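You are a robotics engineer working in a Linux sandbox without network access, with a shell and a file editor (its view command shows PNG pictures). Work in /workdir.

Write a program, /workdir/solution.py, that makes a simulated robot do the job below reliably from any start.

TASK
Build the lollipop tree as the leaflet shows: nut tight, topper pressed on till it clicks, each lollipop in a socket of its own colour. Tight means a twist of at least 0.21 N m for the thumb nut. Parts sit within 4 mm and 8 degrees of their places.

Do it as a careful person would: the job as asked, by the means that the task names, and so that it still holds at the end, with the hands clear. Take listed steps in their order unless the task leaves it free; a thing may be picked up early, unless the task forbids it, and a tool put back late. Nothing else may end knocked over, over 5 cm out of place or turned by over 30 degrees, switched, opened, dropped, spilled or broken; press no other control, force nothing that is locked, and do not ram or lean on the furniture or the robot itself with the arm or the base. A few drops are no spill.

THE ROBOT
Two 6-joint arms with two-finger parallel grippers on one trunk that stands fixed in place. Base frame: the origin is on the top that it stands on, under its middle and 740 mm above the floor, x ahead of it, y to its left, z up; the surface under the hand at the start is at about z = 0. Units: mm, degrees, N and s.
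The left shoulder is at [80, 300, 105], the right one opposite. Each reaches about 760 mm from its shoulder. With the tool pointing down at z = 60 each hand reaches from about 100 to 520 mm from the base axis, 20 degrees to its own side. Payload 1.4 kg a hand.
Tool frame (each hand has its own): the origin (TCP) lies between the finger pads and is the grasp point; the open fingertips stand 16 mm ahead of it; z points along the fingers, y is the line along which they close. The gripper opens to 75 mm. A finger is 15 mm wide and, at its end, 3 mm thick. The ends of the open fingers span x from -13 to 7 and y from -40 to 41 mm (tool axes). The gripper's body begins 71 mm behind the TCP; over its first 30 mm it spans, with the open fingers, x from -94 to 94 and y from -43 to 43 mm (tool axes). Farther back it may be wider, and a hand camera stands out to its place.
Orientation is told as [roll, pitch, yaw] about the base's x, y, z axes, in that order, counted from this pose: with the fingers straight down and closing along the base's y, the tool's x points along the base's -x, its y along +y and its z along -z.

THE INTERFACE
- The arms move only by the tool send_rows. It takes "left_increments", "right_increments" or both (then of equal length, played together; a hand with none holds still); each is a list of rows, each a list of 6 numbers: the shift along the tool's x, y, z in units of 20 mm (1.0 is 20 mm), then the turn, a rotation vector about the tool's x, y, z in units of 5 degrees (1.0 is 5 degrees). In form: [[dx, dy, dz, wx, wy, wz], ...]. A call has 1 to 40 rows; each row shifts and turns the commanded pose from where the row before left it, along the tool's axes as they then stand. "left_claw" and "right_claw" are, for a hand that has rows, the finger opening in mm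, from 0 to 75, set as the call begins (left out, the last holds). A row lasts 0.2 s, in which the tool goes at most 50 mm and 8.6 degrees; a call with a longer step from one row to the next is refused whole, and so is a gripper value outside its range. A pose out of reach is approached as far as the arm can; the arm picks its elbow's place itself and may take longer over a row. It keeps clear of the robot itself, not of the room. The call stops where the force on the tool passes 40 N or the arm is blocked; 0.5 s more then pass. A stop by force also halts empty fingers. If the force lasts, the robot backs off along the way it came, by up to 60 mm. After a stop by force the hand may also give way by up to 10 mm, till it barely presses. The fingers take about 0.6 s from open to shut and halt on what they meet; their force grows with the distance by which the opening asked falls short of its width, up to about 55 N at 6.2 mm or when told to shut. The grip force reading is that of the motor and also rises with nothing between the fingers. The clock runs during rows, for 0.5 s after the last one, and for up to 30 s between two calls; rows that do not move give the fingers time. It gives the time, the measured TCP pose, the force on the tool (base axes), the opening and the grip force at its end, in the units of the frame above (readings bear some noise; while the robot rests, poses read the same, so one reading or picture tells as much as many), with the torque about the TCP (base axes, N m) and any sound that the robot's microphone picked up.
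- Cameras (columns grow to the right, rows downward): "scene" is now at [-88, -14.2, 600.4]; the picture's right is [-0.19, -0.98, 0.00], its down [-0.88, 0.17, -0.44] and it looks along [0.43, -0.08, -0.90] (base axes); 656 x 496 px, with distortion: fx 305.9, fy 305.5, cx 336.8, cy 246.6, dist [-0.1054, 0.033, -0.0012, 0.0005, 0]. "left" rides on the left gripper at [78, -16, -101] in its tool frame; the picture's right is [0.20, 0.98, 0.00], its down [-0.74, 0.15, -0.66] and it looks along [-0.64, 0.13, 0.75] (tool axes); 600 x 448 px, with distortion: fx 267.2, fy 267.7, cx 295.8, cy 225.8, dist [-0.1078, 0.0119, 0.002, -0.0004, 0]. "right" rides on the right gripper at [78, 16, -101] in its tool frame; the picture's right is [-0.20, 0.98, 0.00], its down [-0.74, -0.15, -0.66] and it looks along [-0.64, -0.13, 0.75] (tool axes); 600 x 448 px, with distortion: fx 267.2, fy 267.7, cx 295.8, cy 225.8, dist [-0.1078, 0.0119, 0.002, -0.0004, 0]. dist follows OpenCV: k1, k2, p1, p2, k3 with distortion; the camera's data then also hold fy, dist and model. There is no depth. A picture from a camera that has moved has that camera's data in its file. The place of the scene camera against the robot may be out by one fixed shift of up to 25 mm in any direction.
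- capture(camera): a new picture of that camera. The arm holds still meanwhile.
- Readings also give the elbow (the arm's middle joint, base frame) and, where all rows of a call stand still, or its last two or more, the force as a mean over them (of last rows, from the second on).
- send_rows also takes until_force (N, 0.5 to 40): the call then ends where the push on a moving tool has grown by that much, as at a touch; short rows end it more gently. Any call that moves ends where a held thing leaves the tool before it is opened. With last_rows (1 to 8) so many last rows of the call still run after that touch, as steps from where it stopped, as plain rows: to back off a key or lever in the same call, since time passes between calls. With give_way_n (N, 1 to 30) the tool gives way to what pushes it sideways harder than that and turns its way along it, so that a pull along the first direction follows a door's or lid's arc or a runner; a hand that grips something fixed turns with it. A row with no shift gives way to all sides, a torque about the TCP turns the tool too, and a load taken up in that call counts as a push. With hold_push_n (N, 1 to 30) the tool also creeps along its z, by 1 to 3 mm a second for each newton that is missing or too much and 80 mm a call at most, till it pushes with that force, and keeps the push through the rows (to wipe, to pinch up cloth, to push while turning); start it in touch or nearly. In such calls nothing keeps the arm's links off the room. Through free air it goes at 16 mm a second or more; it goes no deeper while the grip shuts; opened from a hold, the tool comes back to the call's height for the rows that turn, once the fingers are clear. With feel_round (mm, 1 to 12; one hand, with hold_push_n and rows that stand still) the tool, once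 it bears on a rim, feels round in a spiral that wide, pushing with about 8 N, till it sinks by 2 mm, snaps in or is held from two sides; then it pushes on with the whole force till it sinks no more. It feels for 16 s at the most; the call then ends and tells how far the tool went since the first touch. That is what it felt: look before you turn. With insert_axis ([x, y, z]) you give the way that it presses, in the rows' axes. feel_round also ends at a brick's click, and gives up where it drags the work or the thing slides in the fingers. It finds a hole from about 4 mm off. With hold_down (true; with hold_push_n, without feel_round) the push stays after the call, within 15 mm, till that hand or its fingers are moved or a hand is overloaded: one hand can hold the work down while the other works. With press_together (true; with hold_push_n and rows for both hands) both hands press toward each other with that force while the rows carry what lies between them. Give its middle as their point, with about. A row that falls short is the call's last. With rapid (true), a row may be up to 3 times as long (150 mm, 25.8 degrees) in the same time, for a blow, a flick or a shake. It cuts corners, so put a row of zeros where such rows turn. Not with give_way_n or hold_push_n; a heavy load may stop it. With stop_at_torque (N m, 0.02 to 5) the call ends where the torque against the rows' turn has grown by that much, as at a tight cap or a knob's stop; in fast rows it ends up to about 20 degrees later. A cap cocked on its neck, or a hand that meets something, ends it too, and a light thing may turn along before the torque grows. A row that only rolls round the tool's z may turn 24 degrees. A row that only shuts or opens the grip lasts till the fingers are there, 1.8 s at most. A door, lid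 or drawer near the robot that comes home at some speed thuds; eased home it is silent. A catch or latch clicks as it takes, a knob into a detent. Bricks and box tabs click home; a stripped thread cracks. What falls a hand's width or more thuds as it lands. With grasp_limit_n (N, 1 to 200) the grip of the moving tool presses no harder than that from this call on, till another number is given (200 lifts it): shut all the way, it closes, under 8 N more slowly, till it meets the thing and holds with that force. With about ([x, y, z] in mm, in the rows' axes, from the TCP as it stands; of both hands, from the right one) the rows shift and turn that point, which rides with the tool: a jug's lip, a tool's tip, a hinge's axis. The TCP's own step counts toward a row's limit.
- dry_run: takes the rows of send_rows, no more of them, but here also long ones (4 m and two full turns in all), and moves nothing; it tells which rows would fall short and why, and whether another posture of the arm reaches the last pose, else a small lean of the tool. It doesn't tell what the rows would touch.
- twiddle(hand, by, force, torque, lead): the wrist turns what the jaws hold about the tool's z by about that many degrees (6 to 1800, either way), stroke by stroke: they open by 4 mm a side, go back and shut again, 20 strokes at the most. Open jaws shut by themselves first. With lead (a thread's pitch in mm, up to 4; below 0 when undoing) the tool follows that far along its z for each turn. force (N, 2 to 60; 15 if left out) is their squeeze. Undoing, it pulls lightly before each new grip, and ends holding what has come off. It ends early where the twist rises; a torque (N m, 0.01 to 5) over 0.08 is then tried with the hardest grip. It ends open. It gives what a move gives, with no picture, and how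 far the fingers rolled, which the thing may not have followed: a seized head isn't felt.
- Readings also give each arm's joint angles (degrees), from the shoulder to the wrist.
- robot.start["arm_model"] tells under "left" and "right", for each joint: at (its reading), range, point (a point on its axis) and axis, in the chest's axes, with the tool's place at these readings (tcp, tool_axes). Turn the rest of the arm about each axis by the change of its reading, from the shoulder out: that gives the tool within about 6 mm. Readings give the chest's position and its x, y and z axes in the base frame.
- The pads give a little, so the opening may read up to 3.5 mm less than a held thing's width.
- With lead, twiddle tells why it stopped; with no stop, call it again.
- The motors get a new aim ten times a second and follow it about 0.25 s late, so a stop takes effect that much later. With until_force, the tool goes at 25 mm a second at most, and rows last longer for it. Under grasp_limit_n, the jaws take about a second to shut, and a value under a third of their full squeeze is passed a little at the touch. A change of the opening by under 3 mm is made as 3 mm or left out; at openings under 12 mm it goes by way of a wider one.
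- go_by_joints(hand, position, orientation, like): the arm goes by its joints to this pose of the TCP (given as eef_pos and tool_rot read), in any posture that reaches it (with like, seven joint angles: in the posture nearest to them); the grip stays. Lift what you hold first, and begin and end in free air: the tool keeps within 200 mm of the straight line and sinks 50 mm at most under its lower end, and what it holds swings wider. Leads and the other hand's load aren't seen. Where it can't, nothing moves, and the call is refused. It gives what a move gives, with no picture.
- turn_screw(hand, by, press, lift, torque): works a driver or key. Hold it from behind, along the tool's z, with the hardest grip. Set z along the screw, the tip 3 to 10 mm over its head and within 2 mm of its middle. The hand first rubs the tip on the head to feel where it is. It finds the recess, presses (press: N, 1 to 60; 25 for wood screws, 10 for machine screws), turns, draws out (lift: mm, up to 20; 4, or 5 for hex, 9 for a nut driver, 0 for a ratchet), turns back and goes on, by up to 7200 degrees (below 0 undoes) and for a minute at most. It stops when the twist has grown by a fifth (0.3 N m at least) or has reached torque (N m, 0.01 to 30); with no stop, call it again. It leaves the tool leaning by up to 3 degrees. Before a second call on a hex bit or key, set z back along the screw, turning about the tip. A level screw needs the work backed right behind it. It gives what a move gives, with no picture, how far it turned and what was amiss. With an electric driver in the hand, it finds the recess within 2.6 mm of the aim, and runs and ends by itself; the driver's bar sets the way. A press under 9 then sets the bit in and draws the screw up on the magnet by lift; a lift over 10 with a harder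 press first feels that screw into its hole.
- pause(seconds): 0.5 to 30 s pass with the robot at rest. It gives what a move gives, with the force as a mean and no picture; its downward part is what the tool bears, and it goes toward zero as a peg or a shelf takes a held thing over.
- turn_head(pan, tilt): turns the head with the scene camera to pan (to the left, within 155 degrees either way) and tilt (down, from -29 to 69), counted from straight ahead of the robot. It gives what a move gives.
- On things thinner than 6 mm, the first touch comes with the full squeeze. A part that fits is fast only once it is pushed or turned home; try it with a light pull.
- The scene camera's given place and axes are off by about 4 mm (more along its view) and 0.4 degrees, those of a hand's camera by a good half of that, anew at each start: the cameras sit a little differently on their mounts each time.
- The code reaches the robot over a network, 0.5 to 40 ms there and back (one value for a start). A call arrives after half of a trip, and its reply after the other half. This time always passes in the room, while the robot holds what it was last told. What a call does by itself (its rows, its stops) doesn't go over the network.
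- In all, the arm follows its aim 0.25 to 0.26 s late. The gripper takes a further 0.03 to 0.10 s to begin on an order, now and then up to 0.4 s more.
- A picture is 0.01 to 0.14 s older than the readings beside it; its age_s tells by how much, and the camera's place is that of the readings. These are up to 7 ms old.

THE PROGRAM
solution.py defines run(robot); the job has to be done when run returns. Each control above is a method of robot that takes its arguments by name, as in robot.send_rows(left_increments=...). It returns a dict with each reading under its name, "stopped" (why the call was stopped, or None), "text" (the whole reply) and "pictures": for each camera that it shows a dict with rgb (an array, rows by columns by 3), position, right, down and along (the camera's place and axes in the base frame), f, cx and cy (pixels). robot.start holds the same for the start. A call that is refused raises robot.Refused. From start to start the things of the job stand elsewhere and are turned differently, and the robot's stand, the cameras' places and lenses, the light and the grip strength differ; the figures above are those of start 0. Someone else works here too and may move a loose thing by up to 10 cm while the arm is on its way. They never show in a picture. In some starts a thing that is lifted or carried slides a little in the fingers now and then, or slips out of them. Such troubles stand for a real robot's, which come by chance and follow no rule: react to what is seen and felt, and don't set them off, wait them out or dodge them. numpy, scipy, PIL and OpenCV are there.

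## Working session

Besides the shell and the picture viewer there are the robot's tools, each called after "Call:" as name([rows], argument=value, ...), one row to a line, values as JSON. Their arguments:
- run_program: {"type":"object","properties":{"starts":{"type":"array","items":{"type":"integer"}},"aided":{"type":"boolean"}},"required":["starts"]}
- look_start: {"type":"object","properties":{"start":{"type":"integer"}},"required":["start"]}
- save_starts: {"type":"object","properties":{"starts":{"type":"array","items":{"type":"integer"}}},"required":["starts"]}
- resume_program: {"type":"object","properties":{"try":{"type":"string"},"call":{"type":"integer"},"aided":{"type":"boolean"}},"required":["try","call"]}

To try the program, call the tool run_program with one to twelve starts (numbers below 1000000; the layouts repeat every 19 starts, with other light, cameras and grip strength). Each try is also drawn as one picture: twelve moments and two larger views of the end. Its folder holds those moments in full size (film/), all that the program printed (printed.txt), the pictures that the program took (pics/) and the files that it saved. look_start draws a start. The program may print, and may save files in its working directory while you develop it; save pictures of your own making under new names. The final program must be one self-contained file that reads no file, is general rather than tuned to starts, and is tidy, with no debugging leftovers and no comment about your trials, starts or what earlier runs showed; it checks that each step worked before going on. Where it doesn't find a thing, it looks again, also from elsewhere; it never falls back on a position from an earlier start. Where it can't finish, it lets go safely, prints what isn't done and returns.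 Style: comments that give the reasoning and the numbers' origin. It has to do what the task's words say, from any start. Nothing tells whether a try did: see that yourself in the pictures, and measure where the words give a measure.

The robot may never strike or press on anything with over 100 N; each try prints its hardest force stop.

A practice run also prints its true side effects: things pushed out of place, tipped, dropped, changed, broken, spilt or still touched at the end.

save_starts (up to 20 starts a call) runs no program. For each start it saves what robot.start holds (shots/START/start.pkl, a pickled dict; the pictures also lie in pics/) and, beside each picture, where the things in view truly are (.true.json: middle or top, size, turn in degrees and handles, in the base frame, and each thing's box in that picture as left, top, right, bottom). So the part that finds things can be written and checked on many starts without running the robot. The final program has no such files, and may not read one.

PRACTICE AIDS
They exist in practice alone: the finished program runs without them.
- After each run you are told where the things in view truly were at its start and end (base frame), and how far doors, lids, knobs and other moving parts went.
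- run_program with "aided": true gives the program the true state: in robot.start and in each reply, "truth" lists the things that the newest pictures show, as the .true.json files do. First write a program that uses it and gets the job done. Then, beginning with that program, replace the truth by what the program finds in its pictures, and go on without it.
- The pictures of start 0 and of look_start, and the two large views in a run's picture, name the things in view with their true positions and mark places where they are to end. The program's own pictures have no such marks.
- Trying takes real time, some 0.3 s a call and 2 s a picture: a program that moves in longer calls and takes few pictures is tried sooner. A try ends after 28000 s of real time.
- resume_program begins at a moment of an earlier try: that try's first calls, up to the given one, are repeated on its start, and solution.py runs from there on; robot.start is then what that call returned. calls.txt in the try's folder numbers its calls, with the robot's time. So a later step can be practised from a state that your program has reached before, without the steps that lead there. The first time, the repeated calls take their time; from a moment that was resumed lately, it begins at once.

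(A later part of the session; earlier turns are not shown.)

Call:
run_program(starts=[19,38,57,76,95,114], aided=true)

```text
start 19: the program ran to its end; ended at 222 s after 105 calls; force stops 1, the hardest at 40 N; side effects: none; picture: runs/059_start19/film.png
truly, at the start (base frame, mm): short sleeve middle [485.0, 202.0, 11.0], turned -13.0 degrees; long sleeve middle [312.0, 422.0, 23.0], turned -7.0 degrees; large tier middle [325.0, 115.0, 15.0], turned -89.0 degrees; small tier middle [324.0, -253.0, 15.0], turned 13.0 degrees; red lollipop middle [141.0, -32.0, 9.0], turned 76.0 degrees; yellow lollipop middle [273.0, -493.0, 9.0], turned 78.0 degrees; red lollipop middle [259.0, -555.0, 9.0], turned 91.0 degrees; yellow lollipop middle [348.0, 326.0, 51.0], turned 108.0 degrees; red lollipop middle [180.0, -387.0, 9.0], turned 151.0 degrees; yellow lollipop middle [453.0, -32.0, 9.0], turned -5.0 degrees; red lollipop middle [167.0, 216.0, 9.0], turned -56.0 degrees; yellow lollipop middle [495.0, 290.0, 9.0], turned 19.0 degrees; green lollipop middle [130.0, -134.0, 9.0], turned -158.0 degrees; purple lollipop middle [82.0, 62.0, 9.0], turned 15.0 degrees; orange lollipop middle [112.0, -498.0, 9.0], turned -120.0 degrees; green lollipop middle [424.0, 395.0, 9.0], turned -146.0 degrees
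truly, at the end (base frame, mm): short sleeve middle [485.0, 202.0, 11.0], turned -13.0 degrees; long sleeve middle [312.0, 422.0, 23.0], turned -7.0 degrees; large tier middle [325.0, 115.0, 15.0], turned -90.0 degrees; small tier middle [324.0, -253.0, 15.0], turned 13.0 degrees; red lollipop middle [141.0, -32.0, 9.0], turned 76.0 degrees; yellow lollipop middle [444.0, -8.0, 9.0], turned -51.0 degrees; red lollipop middle [180.0, -387.0, 9.0], turned 151.0 degrees; yellow lollipop middle [455.0, -32.0, 8.0], turned -5.0 degrees; red lollipop middle [167.0, 216.0, 9.0], turned -56.0 degrees; yellow lollipop middle [495.0, 290.0, 9.0], turned 19.0 degrees; green lollipop middle [130.0, -134.0, 9.0], turned -158.0 degrees; purple lollipop middle [82.0, 62.0, 9.0], turned 15.0 degrees; green lollipop middle [424.0, 395.0, 9.0], turned -146.0 degrees; purple lollipop middle [447.0, -320.0, 9.0], turned -159.0 degrees; thumb nut middle [453.0, -225.0, 7.0], turned 119.0 degrees; pink topper middle [536.0, -370.0, 18.0], turned -89.0 degrees

start 38: the program ran to its end; ended at 204 s after 102 calls; force stops 2, the hardest at 40 N; side effects: none; picture: runs/059_start38/film.png
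truly, at the start (base frame, mm): short sleeve middle [485.0, 202.0, 11.0], turned -13.0 degrees; long sleeve middle [312.0, 422.0, 23.0], turned -7.0 degrees; large tier middle [325.0, 115.0, 15.0], turned -89.0 degrees; small tier middle [324.0, -253.0, 15.0], turned 13.0 degrees; red lollipop middle [141.0, -32.0, 9.0], turned 76.0 degrees; yellow lollipop middle [273.0, -493.0, 9.0], turned 78.0 degrees; red lollipop middle [259.0, -555.0, 9.0], turned 91.0 degrees; yellow lollipop middle [348.0, 326.0, 51.0], turned 108.0 degrees; red lollipop middle [180.0, -387.0, 9.0], turned 151.0 degrees; yellow lollipop middle [453.0, -32.0, 9.0], turned -5.0 degrees; red lollipop middle [167.0, 216.0, 9.0], turned -56.0 degrees; yellow lollipop middle [495.0, 290.0, 9.0], turned 19.0 degrees; green lollipop middle [130.0, -134.0, 9.0], turned -158.0 degrees; purple lollipop middle [82.0, 62.0, 9.0], turned 15.0 degrees; orange lollipop middle [112.0, -498.0, 9.0], turned -120.0 degrees; green lollipop middle [424.0, 395.0, 9.0], turned -146.0 degrees
truly, at the end (base frame, mm): short sleeve middle [485.0, 202.0, 11.0], turned -13.0 degrees; long sleeve middle [312.0, 422.0, 23.0], turned -7.0 degrees; large tier middle [325.0, 115.0, 15.0], turned -89.0 degrees; small tier middle [324.0, -253.0, 15.0], turned 13.0 degrees; red lollipop middle [141.0, -32.0, 9.0], turned 76.0 degrees; yellow lollipop middle [149.0, 32.0, 8.0], turned 26.0 degrees; red lollipop middle [180.0, -387.0, 9.0], turned 151.0 degrees; yellow lollipop middle [453.0, -32.0, 9.0], turned -5.0 degrees; red lollipop middle [167.0, 216.0, 9.0], turned -56.0 degrees; yellow lollipop middle [495.0, 290.0, 9.0], turned 19.0 degrees; green lollipop middle [130.0, -134.0, 9.0], turned -158.0 degrees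; purple lollipop middle [82.0, 62.0, 9.0], turned 15.0 degrees; green lollipop middle [424.0, 395.0, 9.0], turned -146.0 degrees; purple lollipop middle [447.0, -320.0, 9.0], turned -159.0 degrees; thumb nut middle [453.0, -225.0, 7.0], turned 119.0 degrees; pink topper middle [536.0, -370.0, 18.0], turned -89.0 degrees

start 57: the program ran to its end; ended at 208 s after 101 calls; force stops 4, the hardest at 40 N; side effects: none; picture: runs/059_start57/film.png
truly, at the start (base frame, mm): short sleeve middle [485.0, 202.0, 11.0], turned -13.0 degrees; long sleeve middle [312.0, 422.0, 23.0], turned -7.0 degrees; large tier middle [325.0, 115.0, 15.0], turned -89.0 degrees; small tier middle [324.0, -253.0, 15.0], turned 13.0 degrees; red lollipop middle [141.0, -32.0, 9.0], turned 76.0 degrees; yellow lollipop middle [273.0, -493.0, 9.0], turned 78.0 degrees; red lollipop middle [259.0, -555.0, 9.0], turned 91.0 degrees; yellow lollipop middle [348.0, 326.0, 51.0], turned 108.0 degrees; red lollipop middle [180.0, -387.0, 9.0], turned 151.0 degrees; yellow lollipop middle [453.0, -32.0, 9.0], turned -5.0 degrees; red lollipop middle [167.0, 216.0, 9.0], turned -56.0 degrees; yellow lollipop middle [495.0, 290.0, 9.0], turned 19.0 degrees; green lollipop middle [130.0, -134.0, 9.0], turned -158.0 degrees; purple lollipop middle [82.0, 62.0, 9.0], turned 15.0 degrees; orange lollipop middle [112.0, -498.0, 9.0], turned -120.0 degrees; green lollipop middle [424.0, 395.0, 9.0], turned -146.0 degrees
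truly, at the end (base frame, mm): short sleeve middle [485.0, 202.0, 11.0], turned -13.0 degrees; long sleeve middle [312.0, 422.0, 23.0], turned -7.0 degrees; large tier middle [325.0, 115.0, 15.0], turned -89.0 degrees; small tier middle [324.0, -253.0, 15.0], turned 13.0 degrees; red lollipop middle [141.0, -32.0, 9.0], turned 76.0 degrees; yellow lollipop middle [188.0, 90.0, 8.0], turned 48.0 degrees; red lollipop middle [180.0, -387.0, 9.0], turned 151.0 degrees; yellow lollipop middle [453.0, -32.0, 9.0], turned -5.0 degrees; red lollipop middle [167.0, 216.0, 9.0], turned -56.0 degrees; yellow lollipop middle [495.0, 290.0, 9.0], turned 19.0 degrees; green lollipop middle [130.0, -134.0, 9.0], turned -158.0 degrees; purple lollipop middle [82.0, 62.0, 9.0], turned 15.0 degrees; green lollipop middle [424.0, 395.0, 9.0], turned -146.0 degrees; purple lollipop middle [447.0, -320.0, 9.0], turned -159.0 degrees; thumb nut middle [453.0, -225.0, 7.0], turned 119.0 degrees; pink topper middle [536.0, -370.0, 18.0], turned -89.0 degrees

start 76: the program ran to its end; ended at 217 s after 102 calls; force stops 3, the hardest at 40 N; side effects: none; picture: runs/059_start76/film.png
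truly, at the start (base frame, mm): short sleeve middle [485.0, 202.0, 11.0], turned -13.0 degrees; long sleeve middle [312.0, 422.0, 23.0], turned -7.0 degrees; large tier middle [325.0, 115.0, 15.0], turned -89.0 degrees; small tier middle [324.0, -253.0, 15.0], turned 13.0 degrees; red lollipop middle [141.0, -32.0, 9.0], turned 76.0 degrees; yellow lollipop middle [273.0, -493.0, 9.0], turned 78.0 degrees; red lollipop middle [259.0, -555.0, 9.0], turned 91.0 degrees; yellow lollipop middle [348.0, 326.0, 51.0], turned 108.0 degrees; red lollipop middle [180.0, -387.0, 9.0], turned 151.0 degrees; yellow lollipop middle [453.0, -32.0, 9.0], turned -5.0 degrees; red lollipop middle [167.0, 216.0, 9.0], turned -56.0 degrees; yellow lollipop middle [495.0, 290.0, 9.0], turned 19.0 degrees; green lollipop middle [130.0, -134.0, 9.0], turned -158.0 degrees; purple lollipop middle [82.0, 62.0, 9.0], turned 15.0 degrees; orange lollipop middle [112.0, -498.0, 9.0], turned -120.0 degrees; green lollipop middle [424.0, 395.0, 9.0], turned -146.0 degrees
truly, at the end (base frame, mm): short sleeve middle [485.0, 202.0, 11.0], turned -13.0 degrees; long sleeve middle [312.0, 422.0, 23.0], turned -7.0 degrees; large tier middle [325.0, 115.0, 15.0], turned -89.0 degrees; small tier middle [324.0, -253.0, 15.0], turned 13.0 degrees; red lollipop middle [141.0, -32.0, 9.0], turned 76.0 degrees; yellow lollipop middle [161.0, 98.0, 8.0], turned -52.0 degrees; red lollipop middle [180.0, -387.0, 9.0], turned 151.0 degrees; yellow lollipop middle [453.0, -32.0, 9.0], turned -5.0 degrees; red lollipop middle [167.0, 216.0, 9.0], turned -56.0 degrees; yellow lollipop middle [495.0, 290.0, 9.0], turned 19.0 degrees; green lollipop middle [130.0, -134.0, 9.0], turned -158.0 degrees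; purple lollipop middle [82.0, 62.0, 9.0], turned 15.0 degrees; green lollipop middle [424.0, 395.0, 9.0], turned -146.0 degrees; purple lollipop middle [447.0, -320.0, 9.0], turned -159.0 degrees; thumb nut middle [453.0, -225.0, 7.0], turned 119.0 degrees; pink topper middle [536.0, -370.0, 18.0], turned -89.0 degrees

start 95: the program ran to its end; ended at 229 s after 103 calls; force stops 2, the hardest at 40 N; side effects: none; picture: runs/059_start95/film.png
truly, at the start (base frame, mm): short sleeve middle [485.0, 202.0, 11.0], turned -13.0 degrees; long sleeve middle [312.0, 422.0, 23.0], turned -7.0 degrees; large tier middle [325.0, 115.0, 15.0], turned -89.0 degrees; small tier middle [324.0, -253.0, 15.0], turned 13.0 degrees; red lollipop middle [141.0, -32.0, 9.0], turned 76.0 degrees; yellow lollipop middle [273.0, -493.0, 9.0], turned 78.0 degrees; red lollipop middle [259.0, -555.0, 9.0], turned 91.0 degrees; yellow lollipop middle [348.0, 326.0, 51.0], turned 108.0 degrees; red lollipop middle [180.0, -387.0, 9.0], turned 151.0 degrees; yellow lollipop middle [453.0, -32.0, 9.0], turned -5.0 degrees; red lollipop middle [167.0, 216.0, 9.0], turned -56.0 degrees; yellow lollipop middle [495.0, 290.0, 9.0], turned 19.0 degrees; green lollipop middle [130.0, -134.0, 9.0], turned -158.0 degrees; purple lollipop middle [82.0, 62.0, 9.0], turned 15.0 degrees; orange lollipop middle [112.0, -498.0, 9.0], turned -120.0 degrees; green lollipop middle [424.0, 395.0, 9.0], turned -146.0 degrees
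truly, at the end (base frame, mm): short sleeve middle [485.0, 202.0, 11.0], turned -13.0 degrees; long sleeve middle [312.0, 422.0, 23.0], turned -7.0 degrees; large tier middle [325.0, 115.0, 15.0], turned -89.0 degrees; small tier middle [324.0, -253.0, 15.0], turned 13.0 degrees; red lollipop middle [141.0, -32.0, 9.0], turned 76.0 degrees; yellow lollipop middle [211.0, -283.0, 30.0], turned -19.0 degrees; red lollipop middle [180.0, -387.0, 9.0], turned 151.0 degrees; yellow lollipop middle [453.0, -32.0, 9.0], turned -5.0 degrees; red lollipop middle [167.0, 216.0, 9.0], turned -56.0 degrees; yellow lollipop middle [495.0, 290.0, 9.0], turned 19.0 degrees; green lollipop middle [130.0, -134.0, 9.0], turned -158.0 degrees; purple lollipop middle [82.0, 62.0, 9.0], turned 15.0 degrees; green lollipop middle [424.0, 395.0, 9.0], turned -146.0 degrees; purple lollipop middle [447.0, -320.0, 9.0], turned -159.0 degrees; thumb nut middle [453.0, -225.0, 7.0], turned 119.0 degrees; pink topper middle [536.0, -370.0, 18.0], turned -89.0 degrees

start 114: the program ran to its end; ended at 233 s after 106 calls; force stops 2, the hardest at 40 N; side effects: none; picture: runs/059_start114/film.png
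truly, at the start (base frame, mm): short sleeve middle [485.0, 202.0, 11.0], turned -13.0 degrees; long sleeve middle [312.0, 422.0, 23.0], turned -7.0 degrees; large tier middle [325.0, 115.0, 15.0], turned -89.0 degrees; small tier middle [324.0, -253.0, 15.0], turned 13.0 degrees; red lollipop middle [141.0, -32.0, 9.0], turned 76.0 degrees; yellow lollipop middle [273.0, -493.0, 9.0], turned 78.0 degrees; red lollipop middle [259.0, -555.0, 9.0], turned 91.0 degrees; yellow lollipop middle [348.0, 326.0, 51.0], turned 108.0 degrees; red lollipop middle [180.0, -387.0, 9.0], turned 151.0 degrees; yellow lollipop middle [453.0, -32.0, 9.0], turned -5.0 degrees; red lollipop middle [167.0, 216.0, 9.0], turned -56.0 degrees; yellow lollipop middle [495.0, 290.0, 9.0], turned 19.0 degrees; green lollipop middle [130.0, -134.0, 9.0], turned -158.0 degrees; purple lollipop middle [82.0, 62.0, 9.0], turned 15.0 degrees; orange lollipop middle [112.0, -498.0, 9.0], turned -120.0 degrees; green lollipop middle [424.0, 395.0, 9.0], turned -146.0 degrees
truly, at the end (base frame, mm): short sleeve middle [485.0, 202.0, 11.0], turned -13.0 degrees; long sleeve middle [312.0, 422.0, 23.0], turned -7.0 degrees; large tier middle [325.0, 115.0, 15.0], turned -89.0 degrees; small tier middle [324.0, -253.0, 15.0], turned 13.0 degrees; red lollipop middle [141.0, -32.0, 9.0], turned 76.0 degrees; yellow lollipop middle [402.0, -201.0, 8.0], turned -139.0 degrees; red lollipop middle [180.0, -387.0, 9.0], turned 151.0 degrees; yellow lollipop middle [453.0, -32.0, 9.0], turned -5.0 degrees; red lollipop middle [167.0, 216.0, 9.0], turned -56.0 degrees; yellow lollipop middle [495.0, 290.0, 9.0], turned 19.0 degrees; green lollipop middle [130.0, -134.0, 9.0], turned -158.0 degrees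; purple lollipop middle [82.0, 62.0, 9.0], turned 15.0 degrees; green lollipop middle [424.0, 395.0, 9.0], turned -146.0 degrees; purple lollipop middle [447.0, -320.0, 9.0], turned -159.0 degrees; thumb nut middle [453.0, -225.0, 7.0], turned 119.0 degrees; pink topper middle [536.0, -370.0, 18.0], turned -89.0 degrees
```

```bash
cd /workdir; for d in runs/059_*; do echo == $d; grep -v " bear " $d/log.txt | sed 's/array//g; s/  */ /g' | cut -c1-150; grep -c "bear stop" $d/log.txt; done
```

```text
== runs/059_start114
61 ck_61_survey.pkl clock 112 real 434
61 rack [311.8 298.8 0. ] 5.3 [[34.4 25.8 84.1]]
61 pry plan ('left', np.int64(120))
64 seen yellow lollipop 0.88 [ 0. -1.6 0. ]
70 shut 2.9
87 rack 0.77 [ 13.2 -12. -0.5] 18.82 1.6 (([326., 325., 78.]), 107.0, 80)
98 laid [ 226.1 -243.9 13.1] 15
106 end [('144 mm rack', ([325. , 286.7, -0.4]), 19), ('yellow lollipop', ([ 301.9, -499.3, 13.1]), -12), ('yellow lollipop', ([501.6, 262.1, 13.1]), 
2
== runs/059_start19
61 ck_61_survey.pkl clock 109 real 444
61 rack [313.3 295.8 0.2] 5.08 [[34.4 25.6 84.2]]
61 pry plan ('left', np.int64(120))
64 seen yellow lollipop 0.97 [-0.4 0.3 0.4]
72 shut 2.9
89 rack 0.73 [10.9 -8.7 -0.2] 15.76 1.5 (([324., 327., 81.]), 106.0, 78)
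97 laid [201.2 64.8 13.1] 15
105 end [('144 mm rack', ([324.2, 287.1, 0. ]), 16), ('yellow lollipop', ([503.2, 258.4, 13.1]), -71), ('yellow lollipop', ([447. , -65.2, 13.1]), -95
1
== runs/059_start38
60 ck_60_survey.pkl clock 103 real 409
60 rack [326.2 284.8 0.3] 2.55 [[35. 26. 84.7]]
60 pry plan ('left', np.int64(49))
63 seen yellow lollipop 0.78 [-1. -0.1 -1.7]
70 shut 3.3
87 rack 0.76 [ 9.8 -10.9 -0.6] 17.19 1.8 (([323., 329., 84.]), 108.0, 83)
94 laid [124.8 70.6 13.1] 15
102 end [('144 mm rack', ([336.1, 273.9, -0.3]), 17), ('yellow lollipop', ([514.4, 237.8, 13.2]), -73), ('yellow lollipop', ([ 275.8, -511.6, 13.1]), 
2
== runs/059_start57
60 ck_60_survey.pkl clock 104 real 432
60 rack [318.2 292. 0.3] 3.95 [[34.2 26.1 84.9]]
60 pry plan ('left', np.int64(85))
63 seen yellow lollipop 0.77 [-0.3 -0.1 -0.5]
69 shut 2.7
86 rack 0.67 [ 4.8 0.9 -0.3] 2.31 2.7 (([320., 322., 74.]), 100.0, 70)
93 laid [153.1 109.4 13.1] 15
101 end [('144 mm rack', ([323. , 292.9, -0.1]), 2), ('yellow lollipop', ([507.8, 251. , 13.1]), -72), ('yellow lollipop', ([445.3, -71.7, 13.2]), -96
4
== runs/059_start76
60 ck_60_survey.pkl clock 106 real 409
60 rack [314.4 295.7 0.1] 4.72 [[35.4 26.8 83.3]]
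60 pry plan ('left', np.int64(49))
63 seen yellow lollipop 0.73 [-0.2 -0.3 -0.6]
69 shut 3.1
86 rack 0.81 [10.1 2.2 -0.1] 4.29 2.6 (([331., 320., 71.]), 106.0, 79)
94 laid [196.4 132. 13.1] 15
102 end [('144 mm rack', ([324.6, 297.9, -0. ]), 4), ('yellow lollipop', ([ 296.4, -501.9, 13.1]), -13), ('yellow lollipop', ([504.2, 257.2, 13.2]), -
3
== runs/059_start95
61 ck_61_survey.pkl clock 111 real 426
61 rack [311.9 298.2 0. ] 5.29 [[34.5 26.3 84.9]]
61 pry plan ('left', np.int64(120))
64 seen yellow lollipop 0.85 [ 0.5 -1.1 -1. ]
70 shut 2.9
87 rack 0.74 [15.2 -7.8 0.1] 16.16 1.7 (([326., 328., 78.]), 107.0, 80)
95 laid [ 225.1 -244.4 13.1] 15
103 end [('144 mm rack', ([327.1, 290.4, 0.2]), 16), ('yellow lollipop', ([ 301.3, -500.1, 13.2]), -12), ('yellow lollipop', ([501.9, 261.4, 13.1]), -
2
```

```bash
cd /workdir; ls; ls dev src; wc -l src/*; cat dev/build.sh; cat dev/hook.py; cat dev/full.py; cat dev/e13.py
```

```text
dev
pics
runs
shots
solution.py
src
start0
dev:
build.sh
calls.py
det.py
dims.py
dry.py
e1.py
e10.py
e11.py
e12.py
e13.py
e14.py
e15.py
e16.py
e17.py
e18.py
e2.py
e3.py
e4.py
e5.py
e6.py
e7.py
e8.py
e9.py
exp_survey.py
full.py
hook.py
lib.py
mock.py
mont.py
old
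sub.py

src:
00_head.py
10_geometry.py
20_shapes.py
30_arm.py
40_camera.py
50_parts.py
60_fitting.py
65_finding.py
68_calibration.py
70_workplace.py
75_planning.py
80_handling.py
85_building.py
90_job.py
    11 src/00_head.py
   190 src/10_geometry.py
   153 src/20_shapes.py
   329 src/30_arm.py
   115 src/40_camera.py
    83 src/50_parts.py
   164 src/60_fitting.py
   363 src/65_finding.py
   138 src/68_calibration.py
   223 src/70_workplace.py
   164 src/75_planning.py
   324 src/80_handling.py
   350 src/85_building.py
   160 src/90_job.py
  2767 total
#!/bin/bash
# build.sh [dev files...]
cd /workdir; cat src/*.py > solution.py; for f in "$@"; do cat dev/$f >> solution.py; done; python -c "import ast;ast.parse(open('solution.py').read())" && wc -l solution.py


# ---- dev only ----
import pickle as _pk, time as _tm, os as _os, traceback as _tb
np.set_printoptions(linewidth=200, suppress=True, precision=1)
_CAP, _BAD = [6000, 9], [0]
class Spy:
    def __init__(s, robot):
        s._r = robot; s.start = robot.start; s.Refused = robot.Refused; s.n = 0; s.log = [('start', {}, s._lite(robot.start))]; s.truth = {}; s.t0=_tm.time(); s._see(robot.start)
    def _see(s, r):
        if r.get('truth'): s.truth = r['truth']
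    def _lite(s, r):
        r = dict(r)
        if r.get('pictures'): r['pictures'] = {k: {a: b for a, b in p.items() if a != 'rgb'} for k, p in r['pictures'].items()}
        return r
    def __getattr__(s, name):
        if name.startswith('_'): raise AttributeError(name)
        def call(**kw):
            if _tm.time() - s.t0 > _CAP[0] or _BAD[0] > _CAP[1]: raise KeyboardInterrupt('dev cap')
            r = getattr(s._r, name)(**kw); s.n += 1; s.log.append((name, kw, s._lite(r))); s._see(r)
            return r
        return call
    def dump(s): _pk.dump(s.log, open('log.pkl', 'wb'))
class _P(_pk.Pickler):
    def persistent_id(s, o):
        if isinstance(o, Spy): return 'robot'
        if isinstance(o, type) and globals().get(o.__name__) is o and o.__name__ not in ('Rotation',): return o.__name__
Arm.girth = 0.0; View.links = []
def ck_load(f, robot=None):
    class U(_pk.Unpickler):
        def persistent_load(s, n): return robot if n == 'robot' else globals()[n]
    import gzip
    w = U(open(f, 'rb')).load(); w.head.arms = w.arms; w.arms[0].partner, w.arms[1].partner = w.arms[::-1]; return w
def ck(w, name):
    r = w.head.robot; w.dev = None; f = f'ck_{r.n}_{name}.pkl'; cal = getattr(w, 'calibration', None)
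    if cal: del w.calibration
    _P(open(f, 'wb')).dump(w)
    log(f, 'clock', round(max(a.reply['clock'] for a in w.arms)), 'real', round(_tm.time() - r.t0))
def _resume(robot):
    if robot.start.get('clock', 0) == 0 and 'left_eef_pos' in robot.start and not _os.path.exists('/workdir/dev/resume.txt'): return None
    f = open('/workdir/dev/resume.txt').read().strip(); w = ck_load('/workdir/runs/' + f, robot); robot.n = int(f.split('ck_')[1].split('_')[0]); return w
def run(robot):
    robot = Spy(robot); _R.append(robot)
    try: experiment(robot, _resume(robot))
    except KeyboardInterrupt: print('dev cap')
    except Exception: print(_tb.format_exc()[-500:])
    finally: robot.dump()
_R = []
def log(*a): _BAD[0] += a[0] == 'TROUBLE'; print(_R[0].n if _R else '', *[round(float(x), 2) if isinstance(x, (float, np.floating)) else x for x in a], file=open('log.txt', 'a'))
def tru(robot, name, near):
    c = [t for t in robot.truth if t['name'] == name]
    t = min(c, key=lambda t: norm(np.array(t['centre']) - near)) if c else None
    return t and (np.array(t['centre']), t.get('yaw'), t.get('tilt'))
def extra(arm): return [l for l in arm.reply['text'].split('\n') if l and not l.startswith(('left_', 'right_', 'clock', 'chest', 'head')) and 'allow a turn' not in l]
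def dump(w, name, *a):
    w.dev = a; r = w.head.robot; cal = w.__dict__.pop('calibration', None); _P(open(f'ck_{r.n}_{name}.pkl', 'wb')).dump(w)
def experiment(robot, w):
    import resource
    main(robot); log('end', round(_tm.time() - robot.t0), 'cpu', round(_tm.process_time()), 'rss', resource.getrusage(0).ru_maxrss // 1000)
def experiment(robot, w):
    if w is None:
        w = Job(robot)
        for arm in w.arms: arm.sweep([arm.q - [0, 25, 0, 0, 0, 0], np.r_[arm.q[0], PARKED[1:]]])
        w.survey(); ck(w, 'survey')
    w.play = 12; w.searched = None; w.failed = []; w.pries_left = 4
    for a in w.arms: a.width = 0; a.aim = a.read
    for t in w.things:
        r = wedged_in(t, w.things)
        if r: log('rack', r.place, bearing(r.pose[:3, 0]), carry(inverse(r.pose), [t.place]))
    while w.attempt(lambda: any(map(w.pry_out, list(w.things)))): pass
    w.park(); w.update(w.look_at(np.array([310, 300, 0.]), 2, (240, 330), (50, 85), w.arms[:1])); w.park(); w.head.look(30)
    log('end', [(t.name, t.place, round(bearing(t.pose[:3, 0]))) for t in w.things if t.name in ('144 mm rack', 'yellow lollipop')])
```

```bash
cd /workdir; cat src/80_handling.py
```

```text
# ----------------------------------------------------------------------------------------------
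# Taking things and putting them down
# ----------------------------------------------------------------------------------------------

class Handling(Workplace):
    """The workplace, with the means to move what lies loose on it."""

    def __init__(self, robot):
        super().__init__(robot)
        self.play = 12  # the fingers open at least this much wider than the thing
        self.failed = []  # grasps that came to nothing
        self.searched = None  # the place round which things were last looked for
        self.pries_left = 4

    def clearances(self, arm, thing, grasps, part, play, wanted=True):
        """For any array of grasps, the least gap round the hand and the way by which it lifts the thing.

        That way is straight up, or else back along the fingers; from a rack it is along the stick.
        """
        others, balls = self.known([thing]), load_balls(thing)
        space, obstacles = Space(arm, others + rest_of(thing, part), width_of(thing, part) + play), Obstacles(others)
        touching = min(0, obstacles.gap(balls[None, :, :3], balls[:, 3])[0]) - 1.5
        gaps, outs = np.full(grasps.shape[:-2], -99.0), np.zeros(grasps.shape[:-2] + (3,))
        for out in [-thing.axis] if racked(thing) else [Z, -grasps[..., :3, 2]]:
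            out = np.broadcast_to(out, outs.shape)
            gap = space.way_gap(approaches(grasps, out), wanted & (gaps < 3) & (out[..., 2] > 0.3))
            for lift in LIFTS[1:]:
                good = gap > 0
                gap[good] -= 99 * (obstacles.gap(balls[:, :3] + lift * out[good][:, None], balls[:, 3]) < touching)
            outs[gap > gaps], gaps = out[gap > gaps], np.maximum(gap, gaps)
        return gaps, outs

    def grasp_scores(self, arm, thing, grasps, part, wanted=True):
        """A score for each grasp: by how clear the hand is, and how unlike it is to those that failed."""
        gaps, outs = self.clearances(arm, thing, grasps, part, self.play, wanted & (wedged_in(thing, self.things) is None))
        scores = np.where(gaps > LEAST_GAP, 2 * np.minimum(gaps, 6), -99) - askew(thing, grasps, part) - 2 * (outs[..., 2] < 1)
        for failed in self.failed:
            alike = np.exp(2 * (np.sum(grasps[..., :3, :3] * failed[:3, :3], (-1, -2)) - 3))  # 1/e at 40 degrees
            scores -= 12 * alike * (norm(grasps[..., :3, 3] - failed[:3, 3]) < 25)
        return scores

    def fitting_scores(self, goal, more=()):
        """For each arm, how well the goal is reached in each hold and turn of the grasp."""
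        held, costs = holds(goal.thing)
        rated = []
        for arm in self.arms:
            scores = goal.rate(Space(arm, self.known() + list(more), width_of(goal.thing) + 10), held)[0]
            if "tier" in goal.thing.kind:  # its hole fits the post in two ways
                scores = np.maximum(scores, np.roll(scores, len(TURNS) // 2, 1))
            else:  # any turn will do; the fewer are clear, the less the hold may differ from the one meant
                scarce = np.array([0, 30, 12, 4, 1, 0])[np.minimum((scores > 0).sum(1), 5)]
                scores = (scores.max(1) - scarce)[:, None] + np.zeros(len(TURNS))
            rated.append(scores - costs[:, None])
        return rated

    def best_grasp(self, things, rated):
        """Arm, thing and pose of the best grasp from which one of the things can be fitted; or None."""
        best, plan = -40, None
        for thing, (arm, fitting) in product(things, zip(self.arms, rated)):
            grasps = fitting_grasps(thing, stances(thing))
            scores = self.grasp_scores(arm, thing, grasps, BODY, fitting > -40) + fitting
            if scores.max() > best:
                best, plan = scores.max(), (arm, thing, grasps[np.unravel_index(scores.argmax(), scores.shape)])
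        return plan

    def free_spots(self, thing, rated, n=1500):
        """Poses in which a thing could lie clear of all others, and what each is worth as its next place."""
        places = RNG.uniform([70, -520, 0], [520, 520, 0], (n, 3))
        poses = shift(places) @ turn(2, RNG.uniform(0, 360, n)) @ laid_flat(thing.at(turn(1, 90 * (thing.kind in STALKED))))
        balls = load_balls(thing.at(np.eye(4)))
        middles = carry(poses, balls[:, :3])
        room = Obstacles(self.known([thing])).gap(middles, balls[:, 3])
        poses = poses[(room > 18) & self.on_table(middles, 50).all(1)][:250]
        # A place where no arm can take it for fitting is worth the more, the nearer it is to both.
        worth = -20 - np.max([norm(poses[:, :3, 3] - arm.foot) for arm in self.arms], 0) / 10
        turns = slice(18, 19) if thing.kind in STALKED else slice(0, None, 3)  # a lying stick is taken from above
        if rated is None:  # it will wait there while the tree grows
            worth -= np.maximum(0, 220 - norm(poses[:, :3, 3] - self.tree[0].place)) / 2
        for arm, fitting in zip(self.arms, rated or []):
            space = Space(arm, self.known([thing]), width_of(thing) + 24)
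            gaps = space.way_gap(approaches(fitting_grasps(thing, poses)[:, :, turns], Z), fitting[:, turns] > -40)
            # Two holds that will do leave some room for it to roll.
            scores = np.sort(np.where(gaps > 4, 2 * np.minimum(gaps, 6) + fitting[:, turns], -99).reshape(len(poses), -1))
            worth = np.maximum(worth, (2 * scores[:, -1] + np.maximum(scores[:, -2], 0)) / 3)
        cramped = np.max([np.maximum(0, 200 - norm(poses[:, :3, 3] - t.place)) for t in self.room if t.kind == "trunk"], 0)
        return poses, worth - cramped / 5 - norm(poses[:, :3, 3] - thing.place) / 100

    def laying_plan(self, arm, thing, width, held, spots):
        """For each way that a thing is held (tool poses in its frame) and each spot, the tool's pose and a score."""
        space = Space(arm, self.known([thing]), width + 10)
        if thing.kind in STALKED:  # it may lie on any side: the one that keeps the hand off the table and upright
            rolls = turn(2, np.arange(0, 360, 3.0))
            tools = spots[0] @ rolls[:, None] @ held
            lowest = (carry(tools, space.hand[:, :3])[..., 2] - space.hand[:, 3]).min(-1)
            held = rolls[(np.minimum(lowest, 3) - 10 * tools[..., 2, 2]).argmax(0)] @ held
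        poses = spots @ held[:, None]
        gaps = space.way_gap(approaches(poses, Z))
        return poses, np.where(gaps > 0, 2 * np.minimum(gaps, 6), -999)

    def best_shift(self, thing, rated):
        """Score, arm and grasp for laying a thing where it is better taken, with the spots and their worth."""
        spots, worth = self.free_spots(thing, rated)
        best, plan = -300, None
        for arm, part in product(self.arms if len(spots) else [], handles(thing)):
            grasps = any_grasps(thing, part)
            scores = self.grasp_scores(arm, thing, grasps, part)
            good = np.argsort(-scores - RNG.uniform(0, 3, len(scores)))[:16]
            good = good[scores[good] > -40]
            near = np.argsort(-np.where(norm(spots[:, :3, 3] - arm.foot) < 480, worth, -999))[:50]
            if len(good):
                laying = self.laying_plan(arm, thing, width_of(thing, part), inverse(thing.pose) @ grasps[good], spots[near])[1]
                total = scores[good] + (laying + worth[near]).max(1)
                if total.max() > best:
                    best, plan = total.max(), ((arm, thing, grasps[good[total.argmax()]], part), spots, worth)
        return best, plan

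    def reach(self, arm, pose):
        """Takes a hand to the pose from which it goes straight into a tight place, and comes back to."""
        self.park(but=arm)
        self.travel(arm, arm.joints(pose))
        arm.way_back = pose, arm.width + 10 if arm.load else arm.opening

    def finds_as_known(self, thing, view):
        """Places a thing anew by a close view. If it or a neighbour has gone, it looks for them instead."""
        fit = refit(thing, [view], self.known([thing]), (6, 3, 1.2))
        sure, pose = belief(thing, fit), fit.pose
        if thing.kind in STALKED and sure < 0.7:
            sure, pose = surest([(sure, pose), *fits_by_halves(thing.at(pose), [view], self.known([thing]))])
        if thing.kind in STALKED and sure < 0.6 and not rests(thing):
            sure, pose = surest([(sure, pose), fit_stalk(thing, [view], self.known([thing]))])
        log("seen", thing.name, sure, pose[:3, 3] - thing.place)
        # A neighbour that has gone from its place may now lie under the fingers.
        fresh = self.searched is not None and norm(self.searched - thing.place) < 5
        neighbours = [t for t in self.things if t is not thing and t.kind not in ("leaflet", "rack") and norm(t.place - thing.place) < 220]
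        lost = [t for t in neighbours if not fresh and self.gone(t, [view])] + [thing] * int(sure < 0.4)
        self.searched = thing.place if lost else None
        if lost:
            log("lost", [t.name for t in lost])
            self.things = [t for t in self.things if t not in lost]
            self.search(lost[-1].place * [1, 1, 0])
        else:
            thing.pose = pose
        return not lost

    def pick(self, arm, thing, grasp, part=BODY):
        """Takes a thing and lifts it; tells whether it did."""
        width, before = width_of(thing, part), thing.pose
        rooms = [(play, *self.clearances(arm, thing, grasp[None], part, play)) for play in (26, 20, self.play)]
        play, _, (out,) = max(rooms, key=lambda room: min(room[0] / 2, room[1][0] + 4))
        if abs(arm.opening - width - play) > 1:
            arm.claw(width + play)
        self.failed.append(grasp)
        self.reach(arm, shift(HOVER * out) @ grasp)
        if not self.finds_as_known(thing, snap(arm)):
            return False
        after = thing.pose if "tier" in thing.kind else frame(thing.place, thing.axis, before[:3, 0])
        grasp = after @ inverse(before) @ grasp
        if norm(grasp[:3, 3] - self.failed[-1][:3, 3]) > 3 and self.clearances(arm, thing, grasp[None], part, play)[0][0] < 0:
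            return False
        arm.way_back = shift(HOVER * out) @ grasp, arm.opening
        try:
            there = not arm.line(shift(7 * out) @ grasp) and arm.settle(grasp, (0, 0, 8))
        except Barred:
            arm.back_out()
            return False
        if there:
            arm.claw(0)
        log("shut", there, part, out, arm.opening, step_of(inverse(grasp) @ arm.pose), arm.force)
        self.things.remove(thing)
        if not there or not max(1, width - 4.5) < arm.opening < width + 3:
            arm.back_out()
            self.search(thing.place * [1, 1, 0])
            return False
        load = thing.at(inverse(arm.pose) @ thing.pose)
        if part == BODY:  # the fingers have drawn it to their middle
            load.pose = shift(-middle_of(load) * Y) @ load.pose
        if thing.kind in RINGS and load.axis[2] > 0:
            load.pose = end_for_end(load)
        arm.load, arm.width = load, width
        self.failed.pop()
        arm.back_out()
        return True

    def measure_load(self, arm, views):
        """Finds how the held thing sits in the fingers; tells how sure that is."""
        held, others = arm.held, self.things + self.tree
        if held.kind in STALKED:
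            sure, pose = fit_stalk(held, views, others + [arm.as_seen()], arm.pose[:3, 1])
        else:
            if held.kind == "nut":  # over the white tier its wall mirrors that, and only its face looks like brass
                held.solids = [rod((HEIGHTS["nut"] - 0.6) * Z, HEIGHTS["nut"] * Z, width_of(held) / 2, "brass")]
            fit = Fit(held, views, (2, 1, 2, 2, 4, 3), (4, 2, 1), others, arm.pose)
            sure, pose = belief(held, fit), fit.pose
        log("held", sure, (inverse(arm.pose) @ pose - arm.load.pose)[:3, 3], step_of(inverse(arm.pose) @ pose @ inverse(arm.load.pose))[3:], arm.opening)
        if sure > 0.3:
            arm.load.pose = inverse(arm.pose) @ pose
        return sure

    def lay_down(self, arm, spots, worth):
        """Lays the held thing at the best of the spots; from a little higher if the fingers would meet the table."""
        thing = arm.held
        for drop in (0.5, 6, 15, 22) if len(spots) else ():
            poses, scores = self.laying_plan(arm, thing, arm.width, inverse(arm.load.pose)[None], shift(drop * Z) @ spots)
            if scores.max() > 0:
                break
        else:
            raise Trouble(f"there is no room to lay the {thing.name} down")
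        pose = poses[0, (scores[0] + worth).argmax()]
        self.reach(arm, shift(HOVER * Z) @ pose)
        arm.line(shift(7 * Z) @ pose, 8)
        arm.settle(pose, middle_of(arm.load), 1.0)
        thing.pose, arm.load = laid_flat(arm.held), None
        self.things.append(thing)
        arm.back_out()
        log("laid", self.things[-1].place, drop)

    def shift_aside(self, things, rated):
        """Lays one of the things where it is better taken; tells whether there was a grasp for that.

        If need be, it makes do with less room round the fingers and less distance from the robot itself.
        """
        usual = self.room, self.play
        tight = trunk([arm.foot for arm in self.arms], 2) + [t for t in self.room if t.kind != "trunk"], 7
        for self.room, self.play in usual, tight:
            try:
                _, plan = max([self.best_shift(thing, rated) for thing in things] + [(-999, None)], key=lambda plan: plan[0])
                taken = plan and self.pick(*plan[0])
            finally:
                self.room, self.play = usual
            if taken:
                self.lay_down(plan[0][0], *plan[1:])
            if plan:
                return True
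        return False

    def prying_plan(self, thing, rack):
        """The arm and the way with the tips nearest to the rack's middle, where they hold it down best; or None."""
        ways, plans = prying_ways(thing, rack), []
        tips = carry(inverse(rack.pose) @ ways[:, 0], TIP_CORNERS)[:, 0, :2]
        on_rack = (np.abs(tips) < rack.solids[0].half[:2] - 8).all(1)
        for arm in self.arms:
            space = Space(arm, self.known([thing, rack]), 40)
            gaps = space.way_gap(np.concatenate([ways, OVER_BALL @ ways[:, 3:]], 1), on_rack)
            plans += [(norm(tips[k]) - min(gaps[k], 12) / 2, arm, k) for k in np.flatnonzero(gaps > 4)]
        return min(plans, key=lambda plan: plan[0])[1:] if plans else None

    def pry_out(self, thing):
        """Eases a wedged lollipop out, as a claw hammer draws a nail, and lays it down; tells whether it tried.

        The wood grips the stick with some 40 N and the rack weighs 1.5, so a pull would only lift the rack.
        """
        rack = wedged_in(thing, self.things)
        plan = rack and self.pries_left and self.prying_plan(thing, rack)
        if not plan:
            return False
        log("pry plan", plan and (plan[0].name, plan[1]))
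        (arm, k), self.pries_left = plan, self.pries_left - 1
        arm.claw(40)
        self.reach(arm, OVER_BALL @ prying_ways(thing, rack)[k, 10])  # from there the ball doesn't hide the stick
        if not self.finds_as_known(thing, snap(arm)):
            return True
        way = prying_ways(thing, rack)[k]
        rests = forward(arm.joints(way), arm.side)
        self.things.remove(thing)
        arm.way_back = OVER_BALL @ way[3], 40
        arm.line(OVER_BALL @ way[3])
        arm.line(shift(10 * Z) @ way[0])
        arm.settle(shift(3 * Z) @ way[0], FINGERTIP)
        arm.press(rests[0], -12 * Z, FINGERTIP)
        arm.claw(0)
        log("shut", arm.opening)
        if 1 < arm.opening < 7:
            arm.way_back = shift(HOVER * Z) @ way[-1], 14
            # The stick comes in jerks, and one may stop a call; the next then takes up the rest.
            for rest in [*rests[1:], rests[-1]]:
                stopped = arm.press(rest, -12 * Z, FINGERTIP)
                log("bear", stopped and stopped[:20], (carry(arm.pose, [FINGERTIP]) - carry(way[0], [FINGERTIP]))[0], angle(arm.pose[:3, 2], way[0][:3, 2]), arm.force, arm.opening)
            arm.line(shift(45 * Z) @ way[-1], 5)
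            fit = refit(rack, [snap(arm)], [], (30, 16, 8, 4, 2))
            log("rack", fit.quality, fit.pose[:3, 3] - rack.place, bearing(fit.pose[:3, 0]), arm.opening, tru(arm.robot, thing.name, thing.place))
            if fit.quality > 0.5 and arm.opening > 1:  # the rack has stayed on the table
                rack.pose, arm.load, arm.width = fit.pose, thing.at(inverse(way[0]) @ thing.pose), width_of(thing, STICK)
            else:
                arm.line(way[-1], 5)
        arm.back_out()
        if arm.load:
            self.lay_down(arm, *self.free_spots(arm.held, None))
        else:
            self.search(rack.place)
        return True

    def walled_in(self):
        """The lollipops, and the topper, that no hand could take once the tree is up."""
        crown = Thing("crown", [rod(40 * Z, 145 * Z, 108), rod(145 * Z, 215 * Z, 80)], self.tree[0].pose)
        near = [thing for thing in self.things if thing.kind in STALKED and norm(thing.place - crown.place) < 260]
        self.room.append(crown)
        walled = [thing for thing in near if all(self.grasp_scores(arm, thing, any_grasps(thing, part), part).max() < -20
                                                 for arm, part in product(self.arms, handles(thing)))]
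        self.room.remove(crown)
        return walled

    def fetch(self, goal):
        """Gets the goal's part into a hand, held so that it can be fitted; gives that arm."""
        rated = self.fitting_scores(goal)
        if max(scores.max() for scores in rated) < -40:
            raise Trouble(f"no hand can reach the place of the {goal.thing.name}")
        for _ in range(8):
            things = [thing for thing in self.things if thing.name == goal.thing.name]
            plan = self.best_grasp(things, rated)
            if not things:
                self.search()
                if not any(thing.name == goal.thing.name for thing in self.things):
                    break
            elif plan:
                if self.pick(*plan):
                    return plan[0]
            elif not (any(map(self.pry_out, things)) or self.shift_aside(things, rated)):
                neighbours = [t for t in self.things if t not in things and t.kind not in ("rack", "leaflet")
                              and any(norm(t.place - thing.place) < 130 for thing in things)]
                if not self.shift_aside(neighbours, None):
                    break
        raise Trouble(f"the {goal.thing.name} couldn't be found or taken")
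```

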